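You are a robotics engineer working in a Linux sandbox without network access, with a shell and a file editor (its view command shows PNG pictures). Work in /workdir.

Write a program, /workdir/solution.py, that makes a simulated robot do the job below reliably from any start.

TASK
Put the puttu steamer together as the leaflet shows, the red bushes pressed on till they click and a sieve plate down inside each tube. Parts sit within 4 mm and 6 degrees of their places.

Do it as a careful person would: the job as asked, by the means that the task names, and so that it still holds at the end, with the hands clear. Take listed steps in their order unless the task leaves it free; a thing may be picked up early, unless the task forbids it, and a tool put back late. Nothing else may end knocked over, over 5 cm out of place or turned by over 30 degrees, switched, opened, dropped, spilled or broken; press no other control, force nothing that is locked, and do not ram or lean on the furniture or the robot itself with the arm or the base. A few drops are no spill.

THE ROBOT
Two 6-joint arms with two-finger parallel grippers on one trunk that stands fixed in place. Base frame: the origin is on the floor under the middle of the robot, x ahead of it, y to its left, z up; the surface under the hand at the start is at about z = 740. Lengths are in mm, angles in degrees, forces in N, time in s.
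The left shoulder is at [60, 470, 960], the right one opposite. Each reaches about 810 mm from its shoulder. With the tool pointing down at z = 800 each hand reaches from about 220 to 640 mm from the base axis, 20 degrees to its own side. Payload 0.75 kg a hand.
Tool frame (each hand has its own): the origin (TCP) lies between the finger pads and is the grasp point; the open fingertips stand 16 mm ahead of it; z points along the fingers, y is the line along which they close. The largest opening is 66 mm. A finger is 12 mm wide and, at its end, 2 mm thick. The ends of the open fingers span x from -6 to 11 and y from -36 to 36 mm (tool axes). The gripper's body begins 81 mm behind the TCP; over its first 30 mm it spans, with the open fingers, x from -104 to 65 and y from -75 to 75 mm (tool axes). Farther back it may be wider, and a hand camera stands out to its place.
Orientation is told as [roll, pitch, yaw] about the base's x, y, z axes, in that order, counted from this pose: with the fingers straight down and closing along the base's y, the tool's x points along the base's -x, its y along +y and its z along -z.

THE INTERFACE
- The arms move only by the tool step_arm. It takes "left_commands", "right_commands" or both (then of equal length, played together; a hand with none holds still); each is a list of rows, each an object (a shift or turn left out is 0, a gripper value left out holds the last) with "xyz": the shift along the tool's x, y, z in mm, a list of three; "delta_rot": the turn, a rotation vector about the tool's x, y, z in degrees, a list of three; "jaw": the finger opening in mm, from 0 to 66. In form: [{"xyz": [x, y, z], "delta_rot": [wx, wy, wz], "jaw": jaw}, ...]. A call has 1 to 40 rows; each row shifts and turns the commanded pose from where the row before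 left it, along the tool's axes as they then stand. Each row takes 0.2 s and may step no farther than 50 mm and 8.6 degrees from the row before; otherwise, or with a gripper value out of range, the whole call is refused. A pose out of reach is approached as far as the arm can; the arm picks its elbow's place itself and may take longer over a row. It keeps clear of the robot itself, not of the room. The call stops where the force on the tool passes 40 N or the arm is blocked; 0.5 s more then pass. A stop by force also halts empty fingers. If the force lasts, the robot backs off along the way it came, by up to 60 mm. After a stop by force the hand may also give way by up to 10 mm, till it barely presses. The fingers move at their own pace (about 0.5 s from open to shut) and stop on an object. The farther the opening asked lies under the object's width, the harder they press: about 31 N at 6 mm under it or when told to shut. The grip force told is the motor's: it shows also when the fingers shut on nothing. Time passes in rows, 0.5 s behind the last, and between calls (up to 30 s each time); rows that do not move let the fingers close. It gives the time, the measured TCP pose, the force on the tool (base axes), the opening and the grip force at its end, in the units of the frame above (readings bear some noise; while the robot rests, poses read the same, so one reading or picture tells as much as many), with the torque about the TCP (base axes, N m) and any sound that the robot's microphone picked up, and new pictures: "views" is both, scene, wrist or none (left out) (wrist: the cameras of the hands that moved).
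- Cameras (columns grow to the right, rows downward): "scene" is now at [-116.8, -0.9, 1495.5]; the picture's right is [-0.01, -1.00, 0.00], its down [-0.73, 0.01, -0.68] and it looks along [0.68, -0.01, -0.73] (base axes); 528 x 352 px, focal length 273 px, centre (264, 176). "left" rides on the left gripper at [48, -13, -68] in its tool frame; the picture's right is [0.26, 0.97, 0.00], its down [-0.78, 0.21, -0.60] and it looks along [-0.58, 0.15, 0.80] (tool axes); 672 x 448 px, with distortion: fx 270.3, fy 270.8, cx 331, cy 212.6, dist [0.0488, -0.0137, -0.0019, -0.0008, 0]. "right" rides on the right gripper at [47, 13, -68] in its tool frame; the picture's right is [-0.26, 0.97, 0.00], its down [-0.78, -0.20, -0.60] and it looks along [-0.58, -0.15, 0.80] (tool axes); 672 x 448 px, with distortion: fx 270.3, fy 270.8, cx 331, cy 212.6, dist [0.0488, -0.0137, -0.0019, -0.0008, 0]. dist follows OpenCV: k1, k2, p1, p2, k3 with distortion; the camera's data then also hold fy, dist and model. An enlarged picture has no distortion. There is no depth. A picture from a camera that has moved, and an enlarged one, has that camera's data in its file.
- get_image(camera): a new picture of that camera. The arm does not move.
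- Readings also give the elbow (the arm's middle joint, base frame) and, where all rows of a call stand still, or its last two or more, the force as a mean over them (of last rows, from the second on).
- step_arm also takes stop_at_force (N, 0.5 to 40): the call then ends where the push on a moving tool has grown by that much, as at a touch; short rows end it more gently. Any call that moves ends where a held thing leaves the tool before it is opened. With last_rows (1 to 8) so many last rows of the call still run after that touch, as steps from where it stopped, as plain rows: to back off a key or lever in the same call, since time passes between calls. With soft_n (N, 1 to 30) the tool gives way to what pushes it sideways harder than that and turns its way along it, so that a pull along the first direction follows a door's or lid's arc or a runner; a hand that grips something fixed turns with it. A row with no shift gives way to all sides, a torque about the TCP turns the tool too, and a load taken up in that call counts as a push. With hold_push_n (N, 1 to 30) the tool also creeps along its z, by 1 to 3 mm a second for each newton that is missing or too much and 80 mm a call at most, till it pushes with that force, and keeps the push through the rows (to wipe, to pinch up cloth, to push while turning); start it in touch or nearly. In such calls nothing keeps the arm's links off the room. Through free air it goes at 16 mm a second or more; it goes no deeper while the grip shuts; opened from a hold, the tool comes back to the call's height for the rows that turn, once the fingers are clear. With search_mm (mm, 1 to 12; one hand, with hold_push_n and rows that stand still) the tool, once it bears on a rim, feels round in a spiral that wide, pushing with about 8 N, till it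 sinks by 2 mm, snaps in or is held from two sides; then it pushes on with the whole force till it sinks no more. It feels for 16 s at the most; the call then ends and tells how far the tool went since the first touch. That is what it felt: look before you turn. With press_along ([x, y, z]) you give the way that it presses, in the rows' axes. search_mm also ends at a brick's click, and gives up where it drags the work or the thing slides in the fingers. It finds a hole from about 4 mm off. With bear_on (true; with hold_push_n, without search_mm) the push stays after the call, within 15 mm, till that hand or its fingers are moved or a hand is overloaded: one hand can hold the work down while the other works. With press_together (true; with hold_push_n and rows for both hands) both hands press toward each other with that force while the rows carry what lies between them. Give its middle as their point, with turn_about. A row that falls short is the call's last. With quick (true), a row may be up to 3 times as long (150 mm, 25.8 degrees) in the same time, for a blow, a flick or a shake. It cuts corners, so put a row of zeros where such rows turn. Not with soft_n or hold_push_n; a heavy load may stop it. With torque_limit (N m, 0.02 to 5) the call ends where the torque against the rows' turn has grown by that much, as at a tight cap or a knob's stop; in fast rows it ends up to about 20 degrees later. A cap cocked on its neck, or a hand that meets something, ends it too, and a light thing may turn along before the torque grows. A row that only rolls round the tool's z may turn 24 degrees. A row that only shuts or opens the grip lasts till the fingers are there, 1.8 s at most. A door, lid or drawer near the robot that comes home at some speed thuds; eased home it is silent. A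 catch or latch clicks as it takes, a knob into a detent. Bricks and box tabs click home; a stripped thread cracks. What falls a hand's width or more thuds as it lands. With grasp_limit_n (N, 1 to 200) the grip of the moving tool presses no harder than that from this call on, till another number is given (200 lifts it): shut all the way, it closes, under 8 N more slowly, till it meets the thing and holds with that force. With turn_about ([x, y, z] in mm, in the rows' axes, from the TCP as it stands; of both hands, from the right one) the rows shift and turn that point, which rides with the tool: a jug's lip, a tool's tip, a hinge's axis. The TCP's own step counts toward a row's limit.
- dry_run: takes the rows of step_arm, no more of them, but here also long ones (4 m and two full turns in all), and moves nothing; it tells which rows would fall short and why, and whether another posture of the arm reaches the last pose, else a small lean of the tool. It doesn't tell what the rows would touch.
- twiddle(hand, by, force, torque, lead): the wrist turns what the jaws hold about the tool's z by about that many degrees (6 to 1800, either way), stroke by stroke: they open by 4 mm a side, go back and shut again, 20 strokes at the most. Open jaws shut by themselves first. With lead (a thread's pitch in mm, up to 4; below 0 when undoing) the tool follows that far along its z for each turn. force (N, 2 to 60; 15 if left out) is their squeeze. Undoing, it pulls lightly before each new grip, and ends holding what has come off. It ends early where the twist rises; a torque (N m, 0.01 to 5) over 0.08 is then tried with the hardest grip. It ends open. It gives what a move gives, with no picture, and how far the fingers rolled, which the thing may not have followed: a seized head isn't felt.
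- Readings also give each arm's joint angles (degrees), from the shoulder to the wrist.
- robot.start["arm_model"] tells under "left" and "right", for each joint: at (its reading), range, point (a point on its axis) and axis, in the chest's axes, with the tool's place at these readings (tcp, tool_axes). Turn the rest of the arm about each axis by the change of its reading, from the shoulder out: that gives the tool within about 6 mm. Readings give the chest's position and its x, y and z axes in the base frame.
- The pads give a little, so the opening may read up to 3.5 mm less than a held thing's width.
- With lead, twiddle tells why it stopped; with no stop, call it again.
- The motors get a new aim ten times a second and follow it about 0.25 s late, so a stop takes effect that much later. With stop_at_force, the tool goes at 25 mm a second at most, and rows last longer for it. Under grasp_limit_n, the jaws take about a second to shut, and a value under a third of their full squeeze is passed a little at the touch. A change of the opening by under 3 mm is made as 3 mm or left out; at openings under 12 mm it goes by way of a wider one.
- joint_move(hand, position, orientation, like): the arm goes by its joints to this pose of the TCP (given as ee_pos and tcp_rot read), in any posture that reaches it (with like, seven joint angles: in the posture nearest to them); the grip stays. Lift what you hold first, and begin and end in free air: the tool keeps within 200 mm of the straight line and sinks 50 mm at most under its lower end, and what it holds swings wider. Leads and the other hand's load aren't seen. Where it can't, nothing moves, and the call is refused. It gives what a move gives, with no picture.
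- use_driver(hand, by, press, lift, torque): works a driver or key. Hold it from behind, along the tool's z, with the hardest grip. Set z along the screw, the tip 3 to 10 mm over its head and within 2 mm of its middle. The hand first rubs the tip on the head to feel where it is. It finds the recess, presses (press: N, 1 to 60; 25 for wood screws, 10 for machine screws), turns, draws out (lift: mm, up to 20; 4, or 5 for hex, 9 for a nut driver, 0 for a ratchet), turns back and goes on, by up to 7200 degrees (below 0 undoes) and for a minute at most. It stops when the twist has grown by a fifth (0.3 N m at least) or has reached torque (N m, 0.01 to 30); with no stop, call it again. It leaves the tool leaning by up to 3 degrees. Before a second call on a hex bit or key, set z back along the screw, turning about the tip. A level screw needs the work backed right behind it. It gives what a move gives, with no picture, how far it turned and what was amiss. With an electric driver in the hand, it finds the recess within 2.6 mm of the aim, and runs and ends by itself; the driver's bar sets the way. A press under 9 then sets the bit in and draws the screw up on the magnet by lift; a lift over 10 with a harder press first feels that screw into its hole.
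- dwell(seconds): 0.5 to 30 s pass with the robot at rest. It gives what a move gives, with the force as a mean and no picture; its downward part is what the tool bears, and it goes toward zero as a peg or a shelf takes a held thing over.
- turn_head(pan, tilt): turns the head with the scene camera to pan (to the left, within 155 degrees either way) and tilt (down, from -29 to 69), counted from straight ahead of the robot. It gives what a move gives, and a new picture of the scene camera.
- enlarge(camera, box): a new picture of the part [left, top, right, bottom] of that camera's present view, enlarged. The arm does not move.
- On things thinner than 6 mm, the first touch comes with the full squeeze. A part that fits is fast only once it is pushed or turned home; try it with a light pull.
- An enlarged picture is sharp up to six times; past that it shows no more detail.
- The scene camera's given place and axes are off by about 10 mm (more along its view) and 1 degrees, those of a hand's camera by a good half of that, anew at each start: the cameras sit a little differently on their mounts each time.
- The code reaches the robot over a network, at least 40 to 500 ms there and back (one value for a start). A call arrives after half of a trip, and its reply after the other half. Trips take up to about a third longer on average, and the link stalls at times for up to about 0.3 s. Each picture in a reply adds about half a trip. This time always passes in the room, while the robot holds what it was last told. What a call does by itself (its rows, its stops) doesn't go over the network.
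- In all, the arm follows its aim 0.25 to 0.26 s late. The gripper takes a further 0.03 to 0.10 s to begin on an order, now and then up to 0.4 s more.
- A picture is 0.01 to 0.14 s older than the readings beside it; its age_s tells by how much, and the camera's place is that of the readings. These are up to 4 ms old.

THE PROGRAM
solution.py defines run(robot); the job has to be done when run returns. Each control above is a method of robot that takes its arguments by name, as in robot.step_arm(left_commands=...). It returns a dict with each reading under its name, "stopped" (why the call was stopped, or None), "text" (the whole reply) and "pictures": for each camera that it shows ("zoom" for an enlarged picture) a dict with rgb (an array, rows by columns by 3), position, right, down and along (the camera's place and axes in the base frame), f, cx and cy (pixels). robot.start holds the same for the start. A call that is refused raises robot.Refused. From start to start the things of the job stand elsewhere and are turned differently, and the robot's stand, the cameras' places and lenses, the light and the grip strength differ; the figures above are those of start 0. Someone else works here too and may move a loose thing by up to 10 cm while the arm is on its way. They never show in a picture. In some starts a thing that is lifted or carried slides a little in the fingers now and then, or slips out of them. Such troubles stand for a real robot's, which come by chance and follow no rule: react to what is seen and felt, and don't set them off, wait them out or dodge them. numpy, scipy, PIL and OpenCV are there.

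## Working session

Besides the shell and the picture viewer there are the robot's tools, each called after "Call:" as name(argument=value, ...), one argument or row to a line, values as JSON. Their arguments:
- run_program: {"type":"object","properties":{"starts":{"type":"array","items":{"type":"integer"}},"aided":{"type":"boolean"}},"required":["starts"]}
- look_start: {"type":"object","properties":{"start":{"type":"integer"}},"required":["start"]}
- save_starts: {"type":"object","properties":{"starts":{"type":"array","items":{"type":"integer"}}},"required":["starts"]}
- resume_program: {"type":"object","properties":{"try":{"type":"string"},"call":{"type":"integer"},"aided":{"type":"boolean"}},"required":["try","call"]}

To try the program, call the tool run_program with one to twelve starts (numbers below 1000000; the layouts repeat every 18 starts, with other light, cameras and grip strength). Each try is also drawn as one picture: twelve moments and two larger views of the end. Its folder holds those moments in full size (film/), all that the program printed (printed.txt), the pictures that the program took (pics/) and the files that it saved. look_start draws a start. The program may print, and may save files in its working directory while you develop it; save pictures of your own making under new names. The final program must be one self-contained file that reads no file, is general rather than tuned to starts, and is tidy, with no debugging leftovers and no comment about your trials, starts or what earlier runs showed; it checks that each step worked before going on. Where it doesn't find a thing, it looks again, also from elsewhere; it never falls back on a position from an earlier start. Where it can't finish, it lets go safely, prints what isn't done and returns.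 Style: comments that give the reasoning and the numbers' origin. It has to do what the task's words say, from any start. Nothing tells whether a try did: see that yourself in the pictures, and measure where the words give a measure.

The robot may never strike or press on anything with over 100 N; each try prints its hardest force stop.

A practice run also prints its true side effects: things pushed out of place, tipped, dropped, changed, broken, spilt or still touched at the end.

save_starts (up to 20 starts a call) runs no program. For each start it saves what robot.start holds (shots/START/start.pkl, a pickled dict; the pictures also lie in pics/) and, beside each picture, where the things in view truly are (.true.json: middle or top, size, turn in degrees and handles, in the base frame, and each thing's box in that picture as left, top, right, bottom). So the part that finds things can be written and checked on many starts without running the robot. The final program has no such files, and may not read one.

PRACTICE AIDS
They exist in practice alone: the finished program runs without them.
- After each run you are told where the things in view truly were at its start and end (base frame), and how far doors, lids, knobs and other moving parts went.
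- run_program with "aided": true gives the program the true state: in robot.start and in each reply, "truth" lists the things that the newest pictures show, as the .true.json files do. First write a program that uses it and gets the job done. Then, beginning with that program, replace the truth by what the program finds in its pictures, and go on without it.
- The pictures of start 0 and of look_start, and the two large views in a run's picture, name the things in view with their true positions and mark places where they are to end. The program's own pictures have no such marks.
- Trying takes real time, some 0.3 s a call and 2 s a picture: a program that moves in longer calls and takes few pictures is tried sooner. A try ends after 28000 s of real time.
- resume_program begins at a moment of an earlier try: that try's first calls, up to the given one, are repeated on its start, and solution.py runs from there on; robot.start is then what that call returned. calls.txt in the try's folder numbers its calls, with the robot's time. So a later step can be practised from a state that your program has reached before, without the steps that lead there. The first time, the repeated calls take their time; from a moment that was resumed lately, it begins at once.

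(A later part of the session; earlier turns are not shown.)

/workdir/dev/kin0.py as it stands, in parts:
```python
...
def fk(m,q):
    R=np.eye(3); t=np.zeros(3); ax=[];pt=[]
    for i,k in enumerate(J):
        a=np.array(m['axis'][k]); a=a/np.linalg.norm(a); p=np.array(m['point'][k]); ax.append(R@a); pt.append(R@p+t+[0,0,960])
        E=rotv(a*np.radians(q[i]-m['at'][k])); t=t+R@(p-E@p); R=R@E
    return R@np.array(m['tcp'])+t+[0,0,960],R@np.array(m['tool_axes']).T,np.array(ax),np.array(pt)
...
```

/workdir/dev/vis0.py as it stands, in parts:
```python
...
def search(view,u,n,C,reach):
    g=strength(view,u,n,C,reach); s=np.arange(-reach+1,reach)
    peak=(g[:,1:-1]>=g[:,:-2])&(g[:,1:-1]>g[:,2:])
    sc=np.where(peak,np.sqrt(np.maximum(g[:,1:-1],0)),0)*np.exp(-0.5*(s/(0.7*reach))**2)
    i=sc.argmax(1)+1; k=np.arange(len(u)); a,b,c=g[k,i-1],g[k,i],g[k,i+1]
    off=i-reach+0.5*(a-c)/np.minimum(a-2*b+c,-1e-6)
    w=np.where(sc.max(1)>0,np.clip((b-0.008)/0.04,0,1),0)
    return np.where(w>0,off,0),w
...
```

```bash
cd /workdir && cat dev/vis0.py dev/geo0.py dev/geo2.py dev/kin0.py
```

```text
import numpy as np, cv2, json, pickle
from scipy.spatial.transform import Rotation as Rot
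from scipy.optimize import least_squares
np.set_printoptions(precision=2,suppress=True,linewidth=170)
def rotv(v): return cv2.Rodrigues(np.asarray(v,float))[0]
def loadpic(f):
    d=json.load(open(f[:-4]+'.json')); d['rgb']=cv2.imread(f)[:,:,::-1]; return d
class View:
    def __init__(s,pic):
        s.pos=np.array(pic['position'],float)
        u,_,vt=np.linalg.svd(np.array([pic['right'],pic['down'],pic['along']],float)); s.rot=u@vt
        s.f=np.array([pic['f'],pic.get('fy',pic['f'])]); s.c=np.array([pic['cx'],pic['cy']])-0.5
        s.dist=pic.get('dist'); s.rgb=pic['rgb']; s.size=np.array(s.rgb.shape[1::-1])
        L=np.log(cv2.GaussianBlur(s.rgb.astype(np.float32),(0,0),0.8)+14)
        s.cues=np.dstack([L.mean(2),L[...,0]-0.5*(L[...,1]+L[...,2])])
    def project(s,P,pos=None,rot=None):
        d=(P-(s.pos if pos is None else pos))@(s.rot if rot is None else rot).T
        z=np.maximum(d[...,2],1.); x,y=d[...,0]/z,d[...,1]/z
        if s.dist is not None:
            k1,k2,p1,p2,_=s.dist; r2=np.minimum(x*x+y*y,2.6); k=1+k1*r2+k2*r2*r2
            x,y=x*k+2*p1*x*y+p2*(r2+2*x*x),y*k+p1*(r2+2*y*y)+2*p2*x*y
        return np.stack([x,y],-1)*s.f+s.c
LUM,WARM,ANY=0,1,2
def body(profile,rings=(),sides=(),at=(0,0)): return dict(profile=np.array(profile,float),rings=list(rings),sides=list(sides),at=np.array([*at,0.]))
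def blocked(bodies,P,eye,eps=0.7):
    """P, eye in the part frame"""
    out=np.zeros(len(P),bool); D=eye-P; L=np.linalg.norm(D,axis=1); D=D/L[:,None]
    for b in bodies:
        Q=P-b['at']; pr=b['profile']; r0,h0,r1,h1=pr[:-1,0],pr[:-1,1],pr[1:,0],pr[1:,1]
        flat=np.abs(h1-h0)<1e-6
        with np.errstate(all='ignore'):
            t=(h0[flat]-Q[:,2:])/D[:,2:]; r=np.hypot(Q[:,:1]+t*D[:,:1],Q[:,1:2]+t*D[:,1:2])
            out|=((t>eps)&(t<L[:,None])&((r-r0[flat])*(r-r1[flat])<0)).any(1)
            r0,h0,r1,h1=r0[~flat],h0[~flat],r1[~flat],h1[~flat]
            k=(r1-r0)/(h1-h0); a0=r0+k*(Q[:,2:]-h0); a1=k*D[:,2:]
            A=(D[:,:2]**2).sum(1)[:,None]-a1*a1; B=(Q[:,:2]*D[:,:2]).sum(1)[:,None]-a0*a1; C=(Q[:,:2]**2).sum(1)[:,None]-a0*a0
            root=np.sqrt(B*B-A*C)
            for t in((-B-root)/A,(-B+root)/A):
                h=Q[:,2:]+t*D[:,2:]
                out|=((t>eps)&(t<L[:,None])&((h-h0)*(h-h1)<0)).any(1)
    return out
def edges(bodies,eye,n=48):
    """points, tangents, direction of fall, cue, id  (part frame)"""
    P,T,F,C,I=[],[],[],[],[]
    a=np.arange(n)*2*np.pi/n; rad=np.stack([np.cos(a),np.sin(a),0*a],1); tan=np.stack([-np.sin(a),np.cos(a),0*a],1); Z=np.array([0,0,1.])
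    for bi,b in enumerate(bodies):
        for j,(r,h,cue,dr,dh) in enumerate(b['rings']):
            P.append(b['at']+r*rad+h*Z); T.append(tan); F.append(dr*rad+dh*Z); C+= [cue]*n; I+=[bi*100+j]*n
        e=eye-b['at']; d=np.hypot(e[0],e[1]); a0=np.arctan2(e[1],e[0])
        for j,(r0,h0,r1,h1,cue,dr) in enumerate(b['sides']):
            c=(r0+(r1-r0)/(h1-h0)*(e[2]-h0))/d
            if abs(c)>=0.98: continue
            for aa in(a0-np.arccos(c),a0+np.arccos(c)):
                u=np.array([np.cos(aa),np.sin(aa),0]); m=8; s=(np.arange(m)[:,None]+0.5)/m
                t=(r1-r0)*u+(h1-h0)*Z
                P.append(b['at']+r0*u+h0*Z+s*t); T.append(np.tile(t/np.linalg.norm(t),(m,1))); F.append(np.tile(dr*u,(m,1))); C+=[cue]*m; I+=[bi*100+50+j]*m
    P,T,F,C,I=np.vstack(P),np.vstack(T),np.vstack(F),np.array(C),np.array(I)
    ok=~blocked(bodies,P,eye)
    return P,T,F,C,I,ok
def normals(view,P,T,F):
    u=view.project(P); t=view.project(P+0.2*T)-u; t/=np.linalg.norm(t,axis=1,keepdims=True)+1e-12
    n=np.stack([t[:,1],-t[:,0]],1); s=((view.project(P+0.2*F)-u)*n).sum(1)
    return u,n*np.where(s>0,-1,1)[:,None]
def strength(view,u,n,C,reach):
    s=np.arange(-reach-1,reach+2,dtype=np.float32); t=np.stack([-n[:,1],n[:,0]],1); acc=0
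    for k in(-1.5,0,1.5):
        q=(u[:,None]+k*t[:,None]+s[None,:,None]*n[:,None]).astype(np.float32)
        acc=acc+cv2.remap(view.cues,q[...,0],q[...,1],cv2.INTER_LINEAR,borderMode=cv2.BORDER_REPLICATE)
    g=(acc[:,2:]-acc[:,:-2])/6
    return np.where(C[:,None]==LUM,g[...,0],np.where(C[:,None]==WARM,g[...,1],np.hypot(g[...,0],1.5*g[...,1])))
def search(view,u,n,C,reach):
    g=strength(view,u,n,C,reach); s=np.arange(-reach+1,reach)
    peak=(g[:,1:-1]>=g[:,:-2])&(g[:,1:-1]>g[:,2:])
    sc=np.where(peak,np.sqrt(np.maximum(g[:,1:-1],0)),0)*np.exp(-0.5*(s/(0.7*reach))**2)
    i=sc.argmax(1)+1; k=np.arange(len(u)); a,b,c=g[k,i-1],g[k,i],g[k,i+1]
    off=i-reach+0.5*(a-c)/np.minimum(a-2*b+c,-1e-6)
    w=np.where(sc.max(1)>0,np.clip((b-0.008)/0.04,0,1),0)
    return np.where(w>0,off,0),w
def inside(view,u,m=3): return ((u>m)&(u<view.size-1-m)).all(1)
def draw(view,u,col=(0,255,0),img=None,k=2):
    if img is None: img=cv2.resize((255*(view.rgb[:,:,::-1]/255.)**0.75).astype(np.uint8),None,fx=k,fy=k,interpolation=cv2.INTER_CUBIC)
    for p in u:
        if np.abs(p).max()<5000: cv2.circle(img,tuple(np.round(((p+0.5)*k-0.5)*16).astype(int).tolist()),12,col,-1,cv2.LINE_AA,4)
    return img
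from vis0 import *
G=dict(pot_ro=83.,pot_ri=80.5,lid_h=9.,noz_R=50.,noz_ro=15.,noz_ri=12.5,noz_h=24.,noz_a=0.,lk_r=10.5,lk_h=42.,
 b_ro=24.5,b_ri=15.,b_h=14.5,b_c=1.5,t_ro=27.,t_ri=25.,t_b0=60.,t_b1=95.,s_h=1.5,s_k0=101.,s_kr=6.,c_r=26.,c_h=22.,ck_r=9.,ck_h=38.5,c_h0=10.)
def shapes(g):
    g=type('g',(),g)
    S={}
    S['steamer pot']=[body([(0,0),(72,0),(86,14),(91,35),(g.pot_ro-1,76),(g.pot_ro-.3,79.9),(g.pot_ri+.3,79.9)],[(g.pot_ro,80,ANY,1,0),(g.pot_ri,80,ANY,-1,0)])]
    noz=[body([(g.noz_ro-.3,g.lid_h),(g.noz_ro-.3,g.noz_h-.2),(0,g.noz_h-.2)],[(g.noz_ri,g.noz_h,LUM,-1,0)],at=(g.noz_R*np.cos(a),g.noz_R*np.sin(a))) for a in np.radians(g.noz_a+np.arange(3)*120)]
    S['nozzle lid']=[body([(84.5,g.lid_h-.2),(g.lk_r-.3,g.lid_h-.2),(g.lk_r-.3,g.lk_h-.2),(0,g.lk_h-.2)],[(85,g.lid_h,ANY,1,0),(g.lk_r,g.lid_h,LUM,0,1)],[(g.lk_r,g.lid_h,g.lk_r,g.lk_h,LUM,-1)])]+noz
    S['rubber bush']=[body([(g.b_ri+.3,g.b_c),(g.b_ro-.3,g.b_c),(g.b_ro-.3,g.b_h-g.b_c),(g.b_ri+.3,g.b_h-g.b_c),(g.b_ri+.3,g.b_c)],[(g.b_ro,g.b_c,WARM,1,0),(g.b_ro,g.b_h-g.b_c,WARM,1,0),(g.b_ri,g.b_c,WARM,-1,0),(g.b_ri,g.b_h-g.b_c,WARM,-1,0)],[(g.b_ro,g.b_c,g.b_ro,g.b_h-g.b_c,WARM,1)])]
    S['puttu tube']=[body([(g.t_ro-.3,0),(g.t_ro-.3,124.8),(0,124.8)],[(g.t_ri,125,LUM,-1,0),(g.t_ro,125,LUM,1,0),(28,g.t_b0,LUM,0,1),(g.t_ro,g.t_b1,LUM,0,-1)],[(28,g.t_b0,28,g.t_b1,LUM,-1)])]
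    S['sieve plate']=[body([(23.5,g.s_h-.2),(2,g.s_h-.2),(2,g.s_k0),(g.s_kr-.3,g.s_k0),(g.s_kr-.3,113),(0,113)],[(24,g.s_h,WARM,-1,0)],[(g.s_kr,g.s_k0,g.s_kr,112,ANY,-1)])]
    S['vented cap']=[body([(31.5,0),(31.5,g.c_h0),(g.c_r-.3,g.c_h-.2),(g.ck_r-.3,g.c_h-.2),(g.ck_r-.3,g.ck_h-.2),(0,g.ck_h-.2)],[(g.c_r,g.c_h,LUM,1,0),(g.ck_r,g.c_h,LUM,0,1)],[(g.ck_r,g.c_h,g.ck_r,g.ck_h,LUM,-1)])]
    return S
def things(s):
    th={}
    for c in ('scene','left','right'):
        for t in json.load(open(f'/workdir/shots/{s}/pics/000_{c}.true.json'))['things']:
            if t['name']!='leaflet': th[(t['name'],tuple(t['centre']))]=(t['name'],np.array([*t['centre'][:2],740.]),rotv([0,0,np.radians(t['yaw'])]))
    return list(th.values())
if __name__=='__main__':
    S=shapes(G); out=[]
    for n in (9,10,11,12,13):
        v=View(loadpic(f'/workdir/runs/003_start0/pics/{n:03d}_zoom.png')); img=None
        for name,p,R in things(0):
            P,T,F,C,I,ok=edges(S[name],R.T@(v.pos-p)); img=draw(v,v.project(P[ok]@R.T+p),img=img,k=1)
        out.append(img)
    out.append(out[0]*0)
    cv2.imwrite('/workdir/pics/a.png',np.vstack([np.hstack(out[:3]),np.hstack(out[3:])]))
from kin0 import *
import vis0
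exec(open('base.py').read())
from geo0 import things
CAL={'right':np.array([-0.26,0.38,0.14,-0.22,-0.75,-4.05,-0.2,1.77,5.69,0.55,0.42,0,-2.48,2.16,3.24]),'left':np.array([-1.8,-1.11,1.13,5.85,-1.2,-2.65,-11.85,1.08,5.48,0.11,0.15,0,-0.39,4.04,1.87])}
AM=pickle.load(open('cams0.pkl','rb'))[0]
def true_tool(h,q,p,R):
    x=CAL[h]; _,_,ax,pt=fk(AM[h],np.array(q)[J])
    for i in range(5,-1,-1):
        E=rotv(ax[i]*np.radians(x[i])); p=pt[i]+E@(p-pt[i]); R=E@R
    return p+x[12:15],R
def correct(v,h,r):
    p,R=pose(r,h); P,Q=true_tool(h,r[h+'_joint angles'],p,R); x=CAL[h]
    v.pos=P+Q@(R.T@(v.pos-p)+x[6:9]); v.rot=v.rot@R@rotv(np.radians(x[9:12])).T@Q.T
G=dict(pot_ro=83.,pot_ri=80.,lid_h=10.5,noz_R=46.8,noz_ri=12.,noz_h=27.,lk_r0=8,lk_r1=11,lk_h0=11.,lk_h1=41.,
 b_ro=24.5,b_ri=14.5,b_rt=22.5,b_h0=1.5,b_h1=12.8,b_hi=13.5,t_ro=27.8,t_ri=25.5,t_rb=28.2,t_r=27.,t_b0=55.,t_b1=96.,l_h=17.,l_r=17.,s_h=3.,s_r=24.,s_kr=6.2,c_r=27.,c_h=21.,ck_r0=7.5,ck_r1=9.2,ck_h0=24.,ck_h1=37.5)
def shapes(g):
    g=type('g',(),g); S={}
    S['steamer pot']=[body([(0,0),(72,0),(86,14),(91,35),(g.pot_ro-1,76),(g.pot_ro-.3,79.),(g.pot_ri+.3,79.)],[(g.pot_ro,79.5,LUM,1,0),(g.pot_ri,79.5,LUM,-1,0)])]
    noz=[body([(14.5,g.lid_h),(14.5,g.noz_h-1),(0,g.noz_h-1)],[(g.noz_ri,g.noz_h,LUM,-1,0)],at=(g.noz_R*np.cos(a),g.noz_R*np.sin(a))) for a in np.radians(90+np.arange(3)*120)]
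    S['nozzle lid']=[body([(84.5,g.lid_h-.2),(g.lk_r0-.3,g.lid_h-.2),(g.lk_r1-.3,g.lk_h1),(0,g.lk_h1)],[(85,g.lid_h,LUM,1,0),(g.lk_r0,g.lk_h0,LUM,0,1),(g.lk_r1,g.lk_h1,LUM,-1,0)],[(g.lk_r0,g.lk_h0,g.lk_r1,g.lk_h1,LUM,-1)])]+noz
    S['rubber bush']=[body([(g.b_ri+.3,g.b_h0),(g.b_ro-.3,g.b_h0),(g.b_ro-.3,g.b_h1),(g.b_rt-.3,14.5),(g.b_ri+1.5,14.5),(g.b_ri+.3,g.b_hi),(g.b_ri+.3,g.b_h0)],[(g.b_ro,g.b_h0,WARM,1,0),(g.b_ro,g.b_h1,WARM,1,0),(g.b_rt,14.8,WARM,1,0),(g.b_ri,g.b_h0,WARM,-1,0),(g.b_ri,g.b_hi,LUM,-1,0)],[(g.b_ro,g.b_h0,g.b_ro,g.b_h1,WARM,1)])]
    S['puttu tube']=[body([(g.t_r-.3,0),(g.t_r-.3,124),(g.t_ri+.3,124),(g.t_ri+.3,0)],[(g.t_ri,124.5,LUM,-1,0),(g.t_ro,124.5,LUM,1,0),(g.t_rb,g.t_b0,LUM,0,1),(g.t_r,g.t_b1,LUM,0,-1),(g.l_r,g.l_h,LUM,-1,0)],[(g.t_rb,g.t_b0,g.t_rb,g.t_b1,LUM,-1)])]
    S['sieve plate']=[body([(23.5,g.s_h-.2),(2,g.s_h-.2),(2,101),(g.s_kr-.3,101),(g.s_kr-.3,113),(0,113)],[(g.s_r,g.s_h,WARM,-1,0)],[(g.s_kr,102,g.s_kr,111,ANY,-1)])]
    S['vented cap']=[body([(31.5,0),(31.5,10),(g.c_r-.3,g.c_h-.2),(g.ck_r0-.3,g.ck_h0-.2),(g.ck_r1-.3,g.ck_h1),(0,g.ck_h1)],[(g.c_r,g.c_h,LUM,1,0),(g.ck_r0,g.ck_h0,LUM,0,1),(g.ck_r1,g.ck_h1,LUM,-1,0)],[(g.ck_r0,g.ck_h0,g.ck_r1,g.ck_h1,LUM,-1)])]
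    return S
if __name__=='__main__':
    log,fing=pickle.load(open('/workdir/runs/008_start0/log.pkl','rb')); views=[]; th=things(0)
    for d in log:
        v=View(d['zoom']); correct(v,'right',d['r']); views.append(v)
    nh=len(views)
    for n in (9,10,11,12,13):
        v=View(loadpic(f'/workdir/runs/003_start0/pics/{n:03d}_zoom.png')); v.pos=v.pos+[-9.06,-4.51,-4.82]; v.rot=v.rot@rotv(np.radians([1.05,.17,-.19])).T; views.append(v)
    base=[(v.pos,v.rot) for v in views]; keys=list(G); nk=len(keys); nc=6*(nh+1)
    x=np.r_[np.zeros(nc),[G[k] for k in keys],np.zeros(3*len(th))]; x0=x.copy()
    sig=np.r_[np.tile([.6,.6,.6,.002,.002,.002],nh),5,5,5,.005,.005,.005,np.full(nk,2.),np.full(3*len(th),.3)]
    def cam(x,i): q=x[6*min(i,nh):][:6]; return base[i][0]+q[:3],base[i][1]@rotv(q[3:]).T
    def ps(x,j): q=x[nc+nk+3*j:][:3]; return th[j][1]+[q[0],q[1],0],th[j][2]@rotv([0,0,np.radians(q[2])])
    geo=lambda x:shapes(dict(zip(keys,x[nc:nc+nk])))
    for reach in (10,7,5,3,3,2):
        S=geo(x); obs=[]
        for vi,v in enumerate(views):
            v.pos,v.rot=cam(x,vi)
            for j in range(len(th)):
                p,R=ps(x,j); eye=R.T@(v.pos-p); P,T,F,C,I,ok=edges(S[th[j][0]],eye); W=P@R.T+p; u,n=normals(v,W,T@R.T,F@R.T); ok&=inside(v,u)&((W-v.pos)@v.rot[2]>30)
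                if ok.sum()<25: continue
                off,w=search(v,u[ok],n[ok],C[ok],reach); obs.append((vi,j,eye,ok,u[ok]+off[:,None]*n[ok],n[ok],w,I[ok]))
        keep=vis0.blocked; vis0.blocked=lambda b,P,e:np.zeros(len(P),bool); cache={}
        def res(x):
            key=x[nc:nc+nk].tobytes()
            if key not in cache: S=geo(x); cache[key]=[edges(S[th[o[1]][0]],o[2])[0] for o in obs]
            r=[]
            for P,(vi,j,eye,ok,u,n,w,I) in zip(cache[key],obs):
                p,R=ps(x,j); r.append(((views[vi].project(P[ok]@R.T+p,*cam(x,vi))-u)*n).sum(1)*w if len(P)==len(ok) else 9*w)
            r=np.concatenate(r); c=reach/6; r=np.sign(r)*c*np.sqrt(np.log1p((r/c)**2))
            return np.r_[r,(x-x0)/sig*0.7]
        x=least_squares(res,x,x_scale=sig,max_nfev=5).x; vis0.blocked=keep
    print({k:round(float(a),2) for k,a in zip(keys,x[nc:])}); print((x[:nc]/sig[:nc]).reshape(-1,6))
    S=geo(x); out=[]
    for vi in (0,1,3,4,5,7,8,nh,nh+3):
        v=views[vi]; v.pos,v.rot=cam(x,vi); img=None
        for j in range(len(th)):
            p,R=ps(x,j); P,T,F,C,I,ok=edges(S[th[j][0]],R.T@(v.pos-p)); img=draw(v,v.project(P[ok]@R.T+p),img=img,k=528/v.size[0])
        out.append(img)
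    cv2.imwrite('/workdir/pics/a.png',np.vstack([np.hstack(out[k:k+3]) for k in(0,3,6)]))
from vis0 import *
import sys
J=[0,1,3,4,5,6]
def fk(m,q):
    R=np.eye(3); t=np.zeros(3); ax=[];pt=[]
    for i,k in enumerate(J):
        a=np.array(m['axis'][k]); a=a/np.linalg.norm(a); p=np.array(m['point'][k]); ax.append(R@a); pt.append(R@p+t+[0,0,960])
        E=rotv(a*np.radians(q[i]-m['at'][k])); t=t+R@(p-E@p); R=R@E
    return R@np.array(m['tcp'])+t+[0,0,960],R@np.array(m['tool_axes']).T,np.array(ax),np.array(pt)
def grav(ax,pt,p,R):
    com=[(pt[1]+pt[2])/2,(pt[2]+pt[4])/2,p-110*R[:,2]-15*R[:,0]]; mass=[0.8,0.9,0.75]; tau=np.zeros(6)
    for i in range(6):
        for k,(c,mm) in enumerate(zip(com,mass)):
            if i<=(1,2,5)[k]: tau[i]+=ax[i]@np.cross(c-pt[i],[0,0,-9.81*mm])/1000
    return tau
if __name__=='__main__':
 for s in (0,3,6):
  am,out=pickle.load(open(f'cams{s}.pkl','rb'))
  for h in('left','right'):
    O=[o for o in out if o['hand']==h and o['fit'][2]<1.0 and o['fit'][0]>90]; m=am[h]
    for o in O:
        p,R,o['ax'],o['pt']=fk(m,o['q'][J]); o['tau']=grav(o['ax'],o['pt'],p,R); o['fkerr']=p-o['p']
    print(s,h,len(O),'fk err',np.abs([o['fkerr'] for o in O]).max(0))
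    for name,use in (('off',[1]*12+[0]*11),('off+base',[1]*15+[0]*8),('off+flex',[1]*12+[0]*3+[1]*4+[0]*4),('all',[1]*23)):
        use=np.array(use)
        def res(x):
            x=x*use; r=[]
            for o in O:
                dq=x[:6].copy(); dq[1:5]+=x[15:19]*o['tau'][1:5]+x[19:23]*np.tanh(o['tau'][1:5]/0.05)
                pos=o['pos0']+o['R']@x[6:9]; rot=o['rot0']@rotv(o['R']@np.radians(x[9:12])).T
                for i in range(5,-1,-1):
                    E=rotv(o['ax'][i]*np.radians(dq[i])); pos=o['pt'][i]+E@(pos-o['pt'][i]); rot=rot@E.T
                r.append(np.r_[pos+x[12:15]-o['pos'],np.degrees(cv2.Rodrigues(rot.T@o['rot'])[0].ravel())*4])
            return np.r_[np.ravel(r),x/10,(x[11])*2]
        r=least_squares(res,np.zeros(23),loss='cauchy',f_scale=1.5); x=r.x*use; e=np.abs(r.fun[:-24].reshape(-1,6))
        print('  %-9s'%name,'med',np.median(e,0),'q',x[:6],'cam',x[6:12],'base',x[12:15] if use[12] else '','flex',x[15:19] if use[15] else '', x[19:] if use[19] else '')
```

View /workdir/start0/pics/000_scene.png

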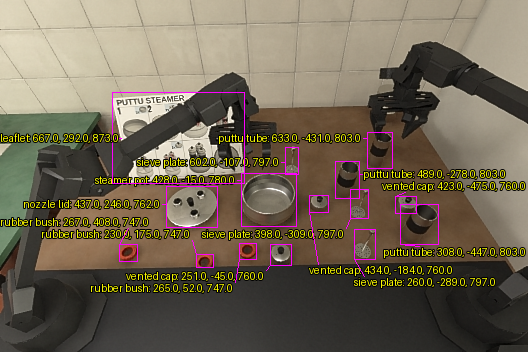

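```bash
cd /workdir && ls runs/008_start0/pics | head -50; ls runs/005_start0/pics | head -60; ls runs/007_start0/pics | tail; cat dev/mont.py; python3 dev/mont.py 3 520 $(ls runs/008_start0/pics/*zoom.png | head -9)
```

```text
000_left.json
000_left.png
000_right.json
000_right.png
000_scene.json
000_scene.png
079_right.json
079_right.png
081_zoom.json
081_zoom.png
084_right.json
084_right.png
086_zoom.json
086_zoom.png
089_right.json
089_right.png
090_zoom.json
090_zoom.png
094_right.json
094_right.png
095_zoom.json
095_zoom.png
099_right.json
099_right.png
100_zoom.json
100_zoom.png
103_right.json
103_right.png
105_zoom.json
105_zoom.png
108_right.json
108_right.png
109_zoom.json
109_zoom.png
113_right.json
113_right.png
114_zoom.json
114_zoom.png
117_right.json
117_right.png
118_zoom.json
118_zoom.png
122_right.json
122_right.png
123_zoom.json
123_zoom.png
127_left.json
127_left.png
128_left.json
128_left.png
000_left.json
000_left.png
000_right.json
000_right.png
000_scene.json
000_scene.png
007_left.json
007_left.png
010_left.json
010_left.png
012_left.json
012_left.png
012_scene.json
012_scene.png
015_right.json
015_right.png
016_zoom.json
016_zoom.png
019_right.json
019_right.png
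020_zoom.json
020_zoom.png
036_left.json
036_left.png
039_left.json
039_left.png
040_left.json
040_left.png
040_scene.json
040_scene.png
043_right.json
043_right.png
044_zoom.json
044_zoom.png
047_right.json
047_right.png
048_zoom.json
048_zoom.png
064_right.json
064_right.png
067_right.json
067_right.png
068_right.json
068_right.png
068_scene.json
068_scene.png
071_left.json
071_left.png
072_zoom.json
072_zoom.png
075_left.json
075_left.png
076_zoom.json
076_zoom.png
092_right.json
092_right.png
095_right.json
095_right.png
096_right.json
096_right.png
000_scene.json
000_scene.png
251_left.json
251_left.png
251_scene.json
251_scene.png
253_left.json
253_left.png
253_scene.json
253_scene.png
import cv2,sys,glob,numpy as np
def mont(files,out,cols=3,w=528,gamma=0.8,label=True):
    ims=[]
    for f in files:
        i=cv2.imread(f) if isinstance(f,str) else f
        i=cv2.resize(i,(w,w*2//3),interpolation=cv2.INTER_AREA); i=(255*(i/255.)**gamma).astype(np.uint8)
        if label and isinstance(f,str): cv2.putText(i,f.split('/')[-1][:-4],(3,14),0,0.45,(0,255,255),1)
        ims.append(i)
    while len(ims)%cols: ims.append(ims[0]*0)
    cv2.imwrite(out,np.vstack([np.hstack(ims[k:k+cols]) for k in range(0,len(ims),cols)]))
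if __name__=='__main__':
    mont(sys.argv[3:],'/workdir/pics/a.png',int(sys.argv[1]),int(sys.argv[2]))
```

View /workdir/pics/a.png

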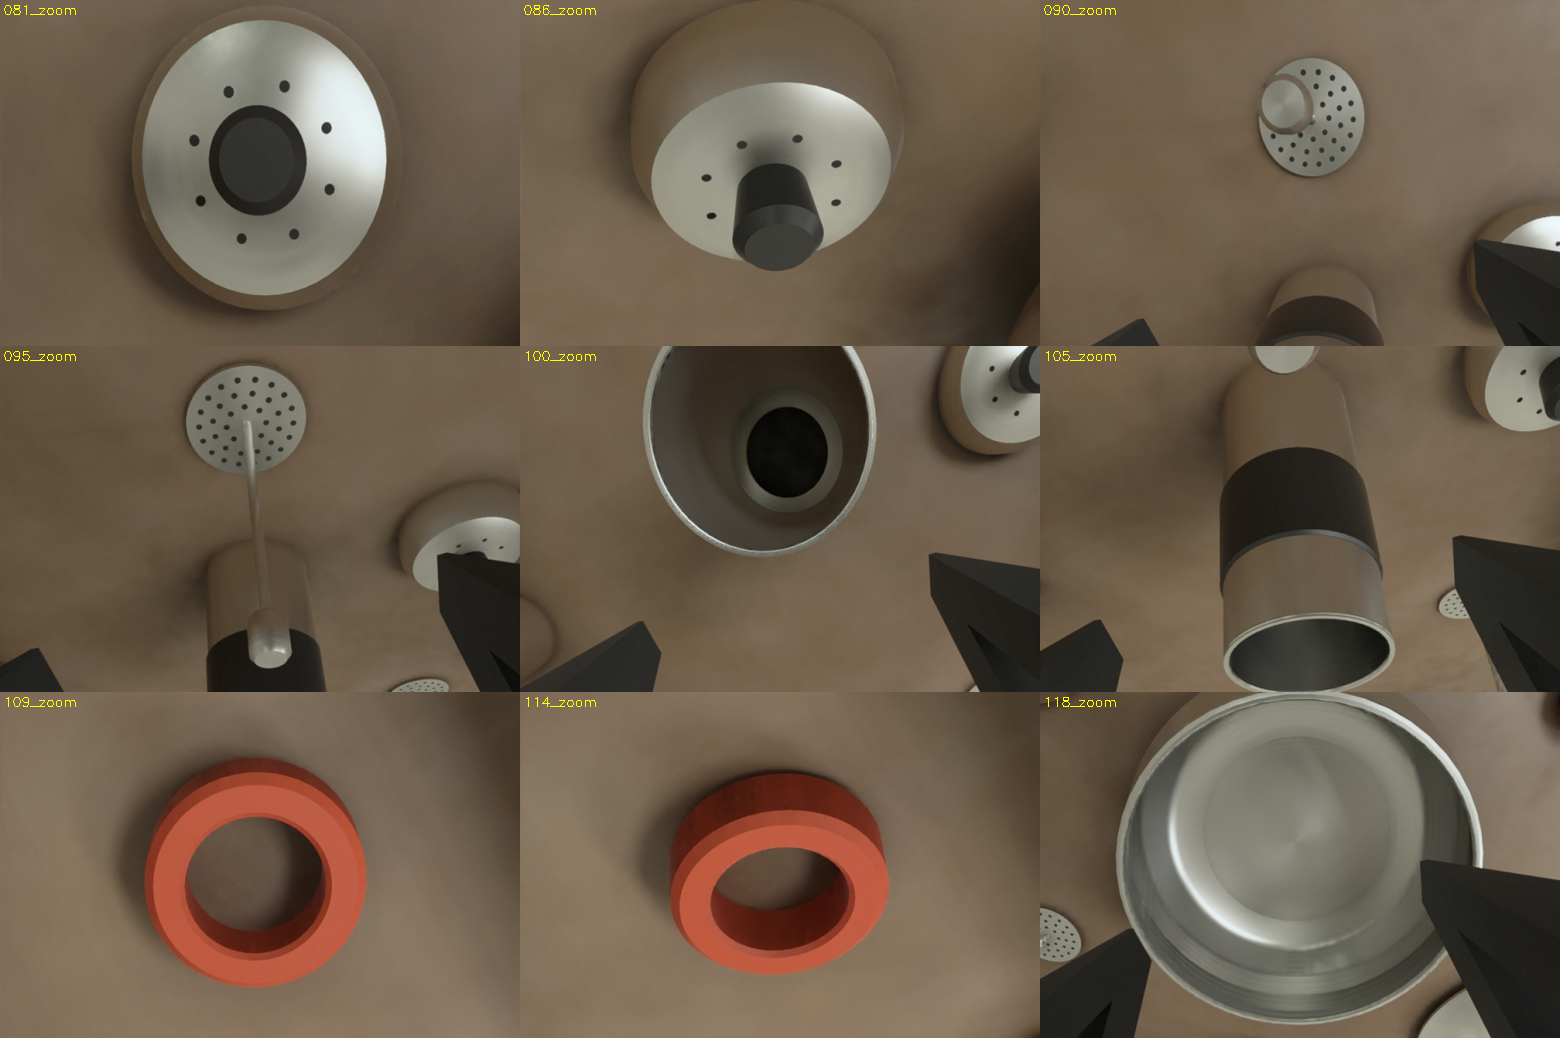

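```bash
cd /workdir/dev && cat > k1.py <<'E'
from kin0 import *
exec(open('base.py').read())
for s in (0,7):
    st=pickle.load(open(f'/workdir/shots/{s}/start.pkl','rb'))
    if s==0: print([k for k in st]); print(st['arm_model'].keys(), st['arm_model']['left'].keys()); print(st['arm_model']['left']['range'])
    for h in('left','right'):
        m=st['arm_model'][h]; p,R,ax,pt=fk(m,np.zeros(6))
        print(s,h,p,R.ravel()); print(np.c_[ax,pt]) if h=='left' else print(pt[[0,1,2,4]].ravel())
for s in (0,3):
    L=pickle.load(open(f'/workdir/runs/006_start{s}/log.pkl','rb')); am=L['start']['arm_model']
    print(L['log'][0].keys() if isinstance(L['log'][0],dict) else type(L['log'][0]))
    am,out=pickle.load(open(f'cams{s}.pkl','rb'))
    for h in('left','right'):
        e=[];a=[]
        for o in out:
            if o['hand']==h:
                p,R,_,_=fk(am[h],o['q'][J]); e.append(p-o['p']); a.append(np.degrees(cv2.Rodrigues(R@o['R'].T)[0].ravel()))
        print(h,np.mean(e,0),np.std(e,0),np.mean(a,0),np.std(a,0))
E
python3 k1.py
```

```text
['stopped', 'text', 'time_s', 'left_ee_pos', 'left_tcp_rot', 'left_wrist_force', 'left_torque', 'left_gripper_width', 'left_grip_force', 'left_joint angles', 'left_elbow', 'right_ee_pos', 'right_tcp_rot', 'right_wrist_force', 'right_torque', 'right_gripper_width', 'right_grip_force', 'right_joint angles', 'right_elbow', 'chest position', 'chest axes', 'head pan, tilt', 'pictures', 'arm_model']
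dict_keys(['left', 'right']) dict_keys(['at', 'range', 'point', 'axis', 'slides', 'tcp', 'tool_axes'])
[[-175.0, 175.0], [-104.0, 70.0], [0.0, 0.0], [2.0, 178.0], [-175.0, 175.0], [-105.0, 126.0], [-175.0, 175.0]]
0 left [ 119.44  470.05 1759.71] [ 1.  0. -0. -0.  1.  0.  0. -0.  1.]
[[   0.      0.     -1.     60.    470.    911.9 ]
 [   0.      1.      0.     60.    470.    960.  ]
 [   0.      1.     -0.    119.57  469.99 1260.  ]
 [  -0.     -0.     -1.    119.58  469.95 1460.03]
 [   0.      1.     -0.    119.57  470.03 1559.99]
 [  -0.     -0.     -1.    119.53  469.99 1664.8 ]]
0 right [ 119.46 -469.91 1759.78] [ 1. -0. -0.  0.  1.  0.  0. -0.  1.]
[  60.   -470.    912.     60.   -470.    960.    119.5  -470.01 1259.96  119.5  -469.97 1560.07]
7 left [ 119.51  469.97 1759.77] [ 1.  0. -0. -0.  1.  0.  0. -0.  1.]
[[   0.      0.     -1.     60.    470.    911.9 ]
 [   0.      1.      0.     60.    470.    960.  ]
 [   0.      1.     -0.    119.53  469.96 1260.01]
 [   0.     -0.     -1.    119.48  469.95 1460.01]
 [   0.      1.      0.    119.5   469.98 1560.05]
 [  -0.     -0.     -1.    119.58  470.   1664.76]]
7 right [ 119.53 -470.05 1759.71] [ 1. -0. -0.  0.  1.  0.  0. -0.  1.]
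[  60.   -470.    912.     60.   -470.    960.    119.57 -469.98 1259.97  119.56 -470.01 1560.  ]
dict_keys(['stopped', 'text', 'time_s', 'left_ee_pos', 'left_tcp_rot', 'left_wrist_force', 'left_mean force', 'left_torque', 'left_gripper_width', 'left_grip_force', 'left_joint angles', 'left_elbow', 'right_ee_pos', 'right_tcp_rot', 'right_wrist_force', 'right_mean force', 'right_torque', 'right_gripper_width', 'right_grip_force', 'right_joint angles', 'right_elbow', "left joints allow a turn about the tool's z of", 'chest position', 'chest axes', 'head pan, tilt', 'truth', 'pic', 'hand', 'cmd'])
left [ 0.02 -0.13  0.05] [0.22 0.25 0.28] [-0.02 -0.02  0.01] [0.05 0.05 0.05]
right [-0.03  0.04 -0.03] [0.25 0.25 0.3 ] [-0.   -0.02  0.01] [0.06 0.05 0.05]
dict_keys(['stopped', 'text', 'time_s', 'left_ee_pos', 'left_tcp_rot', 'left_wrist_force', 'left_mean force', 'left_torque', 'left_gripper_width', 'left_grip_force', 'left_joint angles', 'left_elbow', 'right_ee_pos', 'right_tcp_rot', 'right_wrist_force', 'right_mean force', 'right_torque', 'right_gripper_width', 'right_grip_force', 'right_joint angles', 'right_elbow', "left joints allow a turn about the tool's z of", 'chest position', 'chest axes', 'head pan, tilt', 'truth', 'pic', 'hand', 'cmd'])
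left [ 0.01  0.07 -0.06] [0.21 0.2  0.29] [ 0.01  0.   -0.01] [0.04 0.05 0.04]
right [-0.14 -0.01 -0.05] [0.24 0.24 0.36] [-0.    0.01  0.02] [0.05 0.06 0.05]
```

```bash
mkdir -p /workdir/dev/x && cd /workdir/dev/x && cat > lib.py <<'E'
import numpy as np, cv2, pickle, re
from scipy.spatial.transform import Rotation
np.set_printoptions(precision=1,suppress=True,linewidth=170)
SHOULDER={'left':np.array([60.,470,960]),'right':np.array([60.,-470,960])}
DOWN=np.diag([-1.,1,-1])
def ry(d): c,s=np.cos(np.radians(d)),np.sin(np.radians(d)); return np.array([[c,0,s],[0,1,0],[-s,0,c]])
def rz(d): c,s=np.cos(np.radians(d)),np.sin(np.radians(d)); return np.array([[c,-s,0],[s,c,0],[0,0,1]])
def pose(p=(0,0,0),R=np.eye(3)): T=np.eye(4); T[:3,:3]=R; T[:3,3]=p; return T
def fk(h,q):
    A=rz(-q[0]); F=A@ry(q[1]+q[2]); R=F@rz(-q[3])@ry(q[4])@rz(-q[5])
    return pose(SHOULDER[h]+A@ry(q[1])@[59.5,0,300]+300*F[:,2]+199.75*R[:,2],R)
def ik(h,T):
    w=T[:3,3]-199.75*T[:3,2]-SHOULDER[h]; U=np.hypot(59.5,300); d=np.linalg.norm(w)
    if d>U+300: return None
    a=np.degrees(np.arccos((U*U+d*d-9e4)/(2*U*d))); b=np.degrees(np.arccos((9e4+d*d-U*U)/(600*d))); e=np.degrees(np.arctan2(np.hypot(w[0],w[1]),w[2]))
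    q0=-np.degrees(np.arctan2(w[1],w[0])); q1=e-a-np.degrees(np.arctan2(59.5,300)); q2=e+b-q1
    W=(rz(-q0)@ry(e+b)).T@T[:3,:3]
    return np.array([q0,q1,q2,-np.degrees(np.arctan2(W[1,2],W[0,2])),np.degrees(np.arccos(W[2,2])),-np.degrees(np.arctan2(W[2,1],-W[2,0]))])
def aim(p,yaw,tilt): return pose(p,rz(yaw)@ry(-tilt)@DOWN)
def radial(h,p): return np.degrees(np.arctan2(p[1]-SHOULDER[h][1],p[0]-SHOULDER[h][0]))
def up(T,d): T=T.copy(); T[:3,3]+=(0,0,d) if np.isscalar(d) else d; return T
def readpose(r,h): return pose(r[h+'_ee_pos'],Rotation.from_euler('xyz',r[h+'_tcp_rot'],degrees=True).as_matrix()@DOWN)
CAL={'right':np.array([-0.26,0.38,0.14,-0.22,-0.75,-4.05,-0.2,1.77,5.69,0.55,0.42,0,-2.48,2.16,3.24]),'left':np.array([-1.8,-1.11,1.13,5.85,-1.2,-2.65,-11.85,1.08,5.48,0.11,0.15,0,-0.39,4.04,1.87])}
class Arm:
    def __init__(s,robot,h):
        s.r,s.h=robot,h; s.off=CAL[h][:6]; s.base=CAL[h][12:]; s.take(robot.start); s.cmd=s.q.copy(); s.edge=np.array([[-.17,-2,-.8,-.15,-.15,-.15],[.17,-.3,.1,.15,.15,.15]])
    def take(s,r): s.last=r; s.q=ik(s.h,readpose(r,s.h))
    def T(s): return up(fk(s.h,s.q+s.off),s.base)
    def J(s,T): return ik(s.h,up(T,-s.base))-s.off
    def anchor(s,q=None):
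        q=s.q if q is None else q; T=fk(s.h,q)
        s.take(s.r.joint_move(hand=s.h,position=T[:3,3].tolist(),orientation=Rotation.from_matrix(T[:3,:3]@DOWN).as_euler('xyz',degrees=True).tolist(),like=np.insert(q,2,0).tolist())); s.cmd=q.copy()
    def rows(s,rows,**k): s.take(s.r.step_arm(**{s.h+'_commands':rows},**k)); return s.last
    def go(s,q,step=30,hold=1,**k):
        A,B=fk(s.h,s.cmd),fk(s.h,q); d=np.linalg.norm(A[:3,3]-B[:3,3]); n=int(max(1,np.ceil(1.3*d/step),np.ceil(np.abs(q-s.cmd).sum()/8))); rows=[]; q0=s.q.copy()
        for i in range(n):
            B=fk(s.h,s.cmd+(q-s.cmd)*(i+1)/n); D=np.linalg.inv(A)@B; A=B
            rows.append({'xyz':D[:3,3].tolist(),'delta_rot':Rotation.from_matrix(D[:3,:3]).as_rotvec(degrees=True).tolist()})
        rows+=[{}]*hold
        for i in range(0,len(rows),40): s.rows(rows[i:i+40],**k)
        s.cmd=q.copy(); return q0
    def learn(s,q0):
        r=np.hypot(*(fk(s.h,s.q)[:2,3]-SHOULDER[s.h][:2])); B=np.array([.34,.72+.2*(1.5+r/85),.9,.3,.3,.3]); e=s.cmd-s.q; d=s.q-q0
        for i in range(6):
            if d[i]>.25: s.edge[:,i]=e[i]-B[i],e[i]
            elif d[i]<-.25: s.edge[:,i]=e[i],e[i]+B[i]
    def fine(s,T,step=10,learn=True,**k):
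        q=s.J(T); d=q-s.q; c=np.where(d>0,q+s.edge[1],q+s.edge[0]); c=np.where(np.abs(d)<.04,s.cmd,c)
        q0=s.go(c,step=step,**k)
        if learn: s.learn(q0)
        return s.T()[:3,3]-T[:3,3]
    def line(s,T,n=3,step=30,**k):
        A=s.T()
        for i in range(n): s.fine(up(T,(A[:3,3]-T[:3,3])*(1-(i+1)/n)),step=step,hold=0,**k)
    def jaw(s,w,**k): return s.rows([{'jaw':w}],**k)
    def b(s):
        r=s.last; snd=[l for l in r['text'].split('\n') if re.search('sound|click|hear|touch|sank|thud',l)]
        return f"p={s.T()[:3,3]} F={np.array(r[s.h+'_wrist_force'])} w={r[s.h+'_gripper_width']} g={r[s.h+'_grip_force']} {r['stopped'] or ''} {snd or ''}"
def truth(robot,name,xy=None,r=None):
    t=[t for t in (r or robot.get_image(camera='scene'))['truth'] if t['name']==name]
    return t if xy is None else min(t,key=lambda t:np.hypot(t['centre'][0]-xy[0],t['centre'][1]-xy[1]))
def tb(t): return f"{t['centre']} yaw {t['yaw']} tilt {t.get('tilt')} ft {t.get('foot_top_z')}"
def pick(a,xy,z,tilt,open_,grip,dyaw=0,lift=100):
    T=aim([xy[0],xy[1],z],radial(a.h,xy)+dyaw,tilt); a.jaw(open_); a.fine(up(T,max(lift,120)),step=40)
    for d in(60,25,8,0): e=a.fine(up(T,d))
    a.jaw(0,grasp_limit_n=grip); print('picked',e,a.b()); a.line(up(T,lift))
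def park(a): a.fine(aim([230,SHOULDER[a.h][1],1150],0,0),step=45)
E
cat lib.py - > /workdir/solution.py <<'E'
def run(robot):
    L,R=Arm(robot,'left'),Arm(robot,'right'); L.anchor(); R.anchor(); park(L); park(R)
    r=robot.get_image(camera='scene'); lid=truth(robot,'nozzle lid',r=r)[0]; pot=truth(robot,'steamer pot',r=r)[0]; print(tb(lid),tb(pot))
    pick(L,lid['centre'],740+33,30,45,200,lift=130)
    P=np.array([*pot['centre'][:2],0.]); T=aim(P+[0,0,820-10+33],radial('left',P),30)
    L.fine(up(T,60)); print('held',tb(truth(robot,'nozzle lid')[0]),L.b())
    for d in(40,25,15,10,6,3,0,-3,-6,-9): e=L.fine(up(T,d),learn=d>12); print(d,e,L.b())
    L.jaw(45); L.line(up(T,80)); print('lid',tb(truth(robot,'nozzle lid')[0]),'pot',tb(truth(robot,'steamer pot')[0]))
    b=truth(robot,'rubber bush',(265,52)); lid=truth(robot,'nozzle lid')[0]
    pick(L,b['centre'],740+18,30,62,6,lift=170)
    noz=[np.r_[lid['centre'][:2],0]+46.9*rz(lid['yaw']+90+120*k)[:,0] for k in range(3)]; print(noz)
    N=min(noz,key=lambda n:np.linalg.norm(n[:2]-SHOULDER['left'][:2])); z=lid['foot_top_z'][0]+10.4; T=aim(N+[0,0,z+18],radial('left',N),30)
    L.fine(up(T,70)); print('held',tb(truth(robot,'rubber bush',N)),L.b())
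    for d in(40,25,20,16,12,8,4,0,-4,-8,-12): e=L.fine(up(T,d),learn=d>18); print(d,e,L.b())
    L.rows([{}],views='both'); print(tb(truth(robot,'rubber bush',N)))
    L.jaw(58); print(L.b()); L.line(up(T,60)); L.rows([{}],views='both');print(tb(truth(robot,'rubber bush',N))); print(L.last['text'])
E
```

```text
(no output)
```

Call:
run_program(
  starts=[0],
  aided=true,
)

```text
start 0: the program ran to its end; ended at 100 s after 66 calls; force stops 0; side effects: none; picture: runs/009_start0/film.png
truly, at the start (base frame, mm): steamer pot middle [428.0, -15.0, 780.0], turned -97.0 degrees; nozzle lid middle [437.0, 246.0, 762.0], turned -6.0 degrees; puttu tube middle [633.0, -431.0, 803.0], turned -139.0 degrees; sieve plate middle [602.0, -107.0, 797.0], turned -65.0 degrees; vented cap middle [423.0, -475.0, 760.0], turned -76.0 degrees; puttu tube middle [489.0, -278.0, 803.0], turned 39.0 degrees; sieve plate middle [398.0, -309.0, 797.0], turned 66.0 degrees; vented cap middle [434.0, -184.0, 760.0], turned -171.0 degrees; puttu tube middle [308.0, -447.0, 803.0], turned -180.0 degrees; sieve plate middle [260.0, -289.0, 797.0], turned 99.0 degrees; vented cap middle [251.0, -45.0, 760.0], turned 167.0 degrees; rubber bush middle [230.0, 175.0, 747.0], turned -178.0 degrees; rubber bush middle [265.0, 52.0, 747.0], turned 95.0 degrees; rubber bush middle [267.0, 408.0, 747.0], turned 168.0 degrees; leaflet middle [667.0, 292.0, 873.0], turned -85.0 degrees
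truly, at the end (base frame, mm): steamer pot middle [429.0, -16.0, 780.0], turned -97.0 degrees; nozzle lid middle [430.0, -16.0, 834.0], turned -27.0 degrees; puttu tube middle [633.0, -431.0, 803.0], turned -139.0 degrees; sieve plate middle [602.0, -107.0, 797.0], turned -65.0 degrees; vented cap middle [423.0, -475.0, 760.0], turned -76.0 degrees; puttu tube middle [489.0, -278.0, 803.0], turned 39.0 degrees; sieve plate middle [398.0, -309.0, 797.0], turned 66.0 degrees; vented cap middle [434.0, -184.0, 760.0], turned -171.0 degrees; puttu tube middle [308.0, -447.0, 803.0], turned -180.0 degrees; sieve plate middle [260.0, -289.0, 797.0], turned 99.0 degrees; vented cap middle [251.0, -45.0, 760.0], turned 167.0 degrees; rubber bush middle [230.0, 175.0, 747.0], turned -178.0 degrees; rubber bush middle [265.0, 52.0, 747.0], turned 95.0 degrees; rubber bush middle [267.0, 408.0, 747.0], turned 168.0 degrees; leaflet middle [667.0, 292.0, 873.0], turned -85.0 degrees
6 g=29.1  
-3 [ 1.6 -1.3  6.5] p=[429.6 -16.3 846.5] F=[-4.7  6.9  1.2] w=18.6 g=29.6  
-6 [ 2.6 -2.3  9.6] p=[430.6 -17.3 846.6] F=[0.  1.4 8.8] w=18.6 g=30.3  
-9 [ 2.7 -2.3 12.6] p=[430.7 -17.3 846.6] F=[-0.6  1.9 13.5] w=18.6 g=28.9  
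lid [428.0, -15.0, 834.0] yaw -28.0 tilt 0 ft [812.0, 856.0] pot [428.0, -16.0, 780.0] yaw -97.0 tilt 0 ft [740.0, 820.0]
picked [ 0.5  1.2 30.3] p=[265.6  53.1 787.6] F=[ 0.8 -2.3  1.2] w=0.0 g=24.5  
[array([450. ,  26.4,   0. ]), array([381.1, -16.6,   0. ]), array([452.9, -54.8,   0. ])]
held [265.0, 52.0, 747.0] yaw 95.0 tilt 0 ft [740.0, 755.0] p=[381.7 -12.7 898.1] F=[-4.2  5.3  0. ] w=0.0 g=23.9  
40 [ 0.2  2.2 -1.3] p=[381.3 -14.4 879.1] F=[ 0.9 -1.9  3. ] w=0.0 g=23.9  
25 [-0.3  1.6  0. ] p=[380.8 -15.  865.4] F=[ 1.5 -1.1  1.3] w=0.0 g=24.0  
20 [ 0.3 -1.1  0.7] p=[381.4 -17.8 861.1] F=[-3.3  5.3  0.8] w=0.0 g=24.4  
16 [ 1.  -1.5  4.6] p=[382.2 -18.2 861. ] F=[ 2.4 -4.  10.9] w=0.0 g=24.0  
12 [ 1.1 -1.6  8.6] p=[382.2 -18.2 861. ] F=[-1.  -1.5 14.5] w=0.0 g=23.9  
8 [ 1.  -1.4 12.6] p=[382.2 -18.1 861. ] F=[-0.7 -2.9 14.1] w=0.0 g=24.2  
4 [ 2.4 -2.6 16.7] p=[383.5 -19.2 861.1] F=[-3.3  1.4 11. ] w=0.0 g=24.0  
0 [ 3.2 -3.3 20.7] p=[384.3 -19.9 861.1] F=[-3.   2.9 12.5] w=0.0 g=24.5  
-4 [ 3.4 -3.4 24.7] p=[384.5 -20.1 861.1] F=[ 0.4  0.2 19.5] w=0.0 g=24.1  
-8 [ 3.5 -3.5 28.7] p=[384.7 -20.1 861.1] F=[-5.3  8.3 17.9] w=0.0 g=24.0  
-12 [ 4.3 -4.9 32.8] p=[385.5 -21.5 861.2] F=[-6.6 10.5 21.7] w=0.0 g=24.6  
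[265.0, 52.0, 747.0] yaw 95.0 tilt 0 ft [740.0, 755.0]
p=[381.8 -22.4 846.1] F=[-5.   3.7 13.8] w=57.7 g=0.1  
[265.0, 52.0, 747.0] yaw 95.0 tilt 0 ft [740.0, 755.0]
time_s: 100.1
left_ee_pos: [380.4, -25.9, 895.4]
left_tcp_rot: [4.7, -28.7, -60.4]
left_wrist_force: [-0.9, -0.3, -3.4]
left_mean force: [-0.43, 0.45, -3.63]
left_torque: [-0.14, -0.09, 0.04]
left_gripper_width: 58.0
left_grip_force: 0.0
left_joint angles: [58.4, 33.3, 0.0, 77.8, -5.8, 40.3, 2.7]
left_elbow: [171.8, 286.9, 1178.0]
right_ee_pos: [222.7, -476.9, 1152.2]
right_tcp_rot: [-0.5, -1.0, 3.8]
right_wrist_force: [0.4, 0.4, 0.5]
right_mean force: [0.27, -0.09, 0.04]
right_torque: [0.0, -0.01, -0.03]
right_gripper_width: 66.0
right_grip_force: 0.0
right_joint angles: [-2.0, -34.2, 0.0, 102.6, -0.4, 110.6, -5.9]
right_elbow: [-59.0, -466.0, 1242.0]
left joints allow a turn about the tool's z of: [170.0, -170.0]
chest position: [0.1, 0.1, 960.0]
chest axes: [[1.0, 0.0, 0.0], [0.0, 1.0, 0.0], [0.0, 0.0, 1.0]]
head pan, tilt: [-0.6, 46.8]
```

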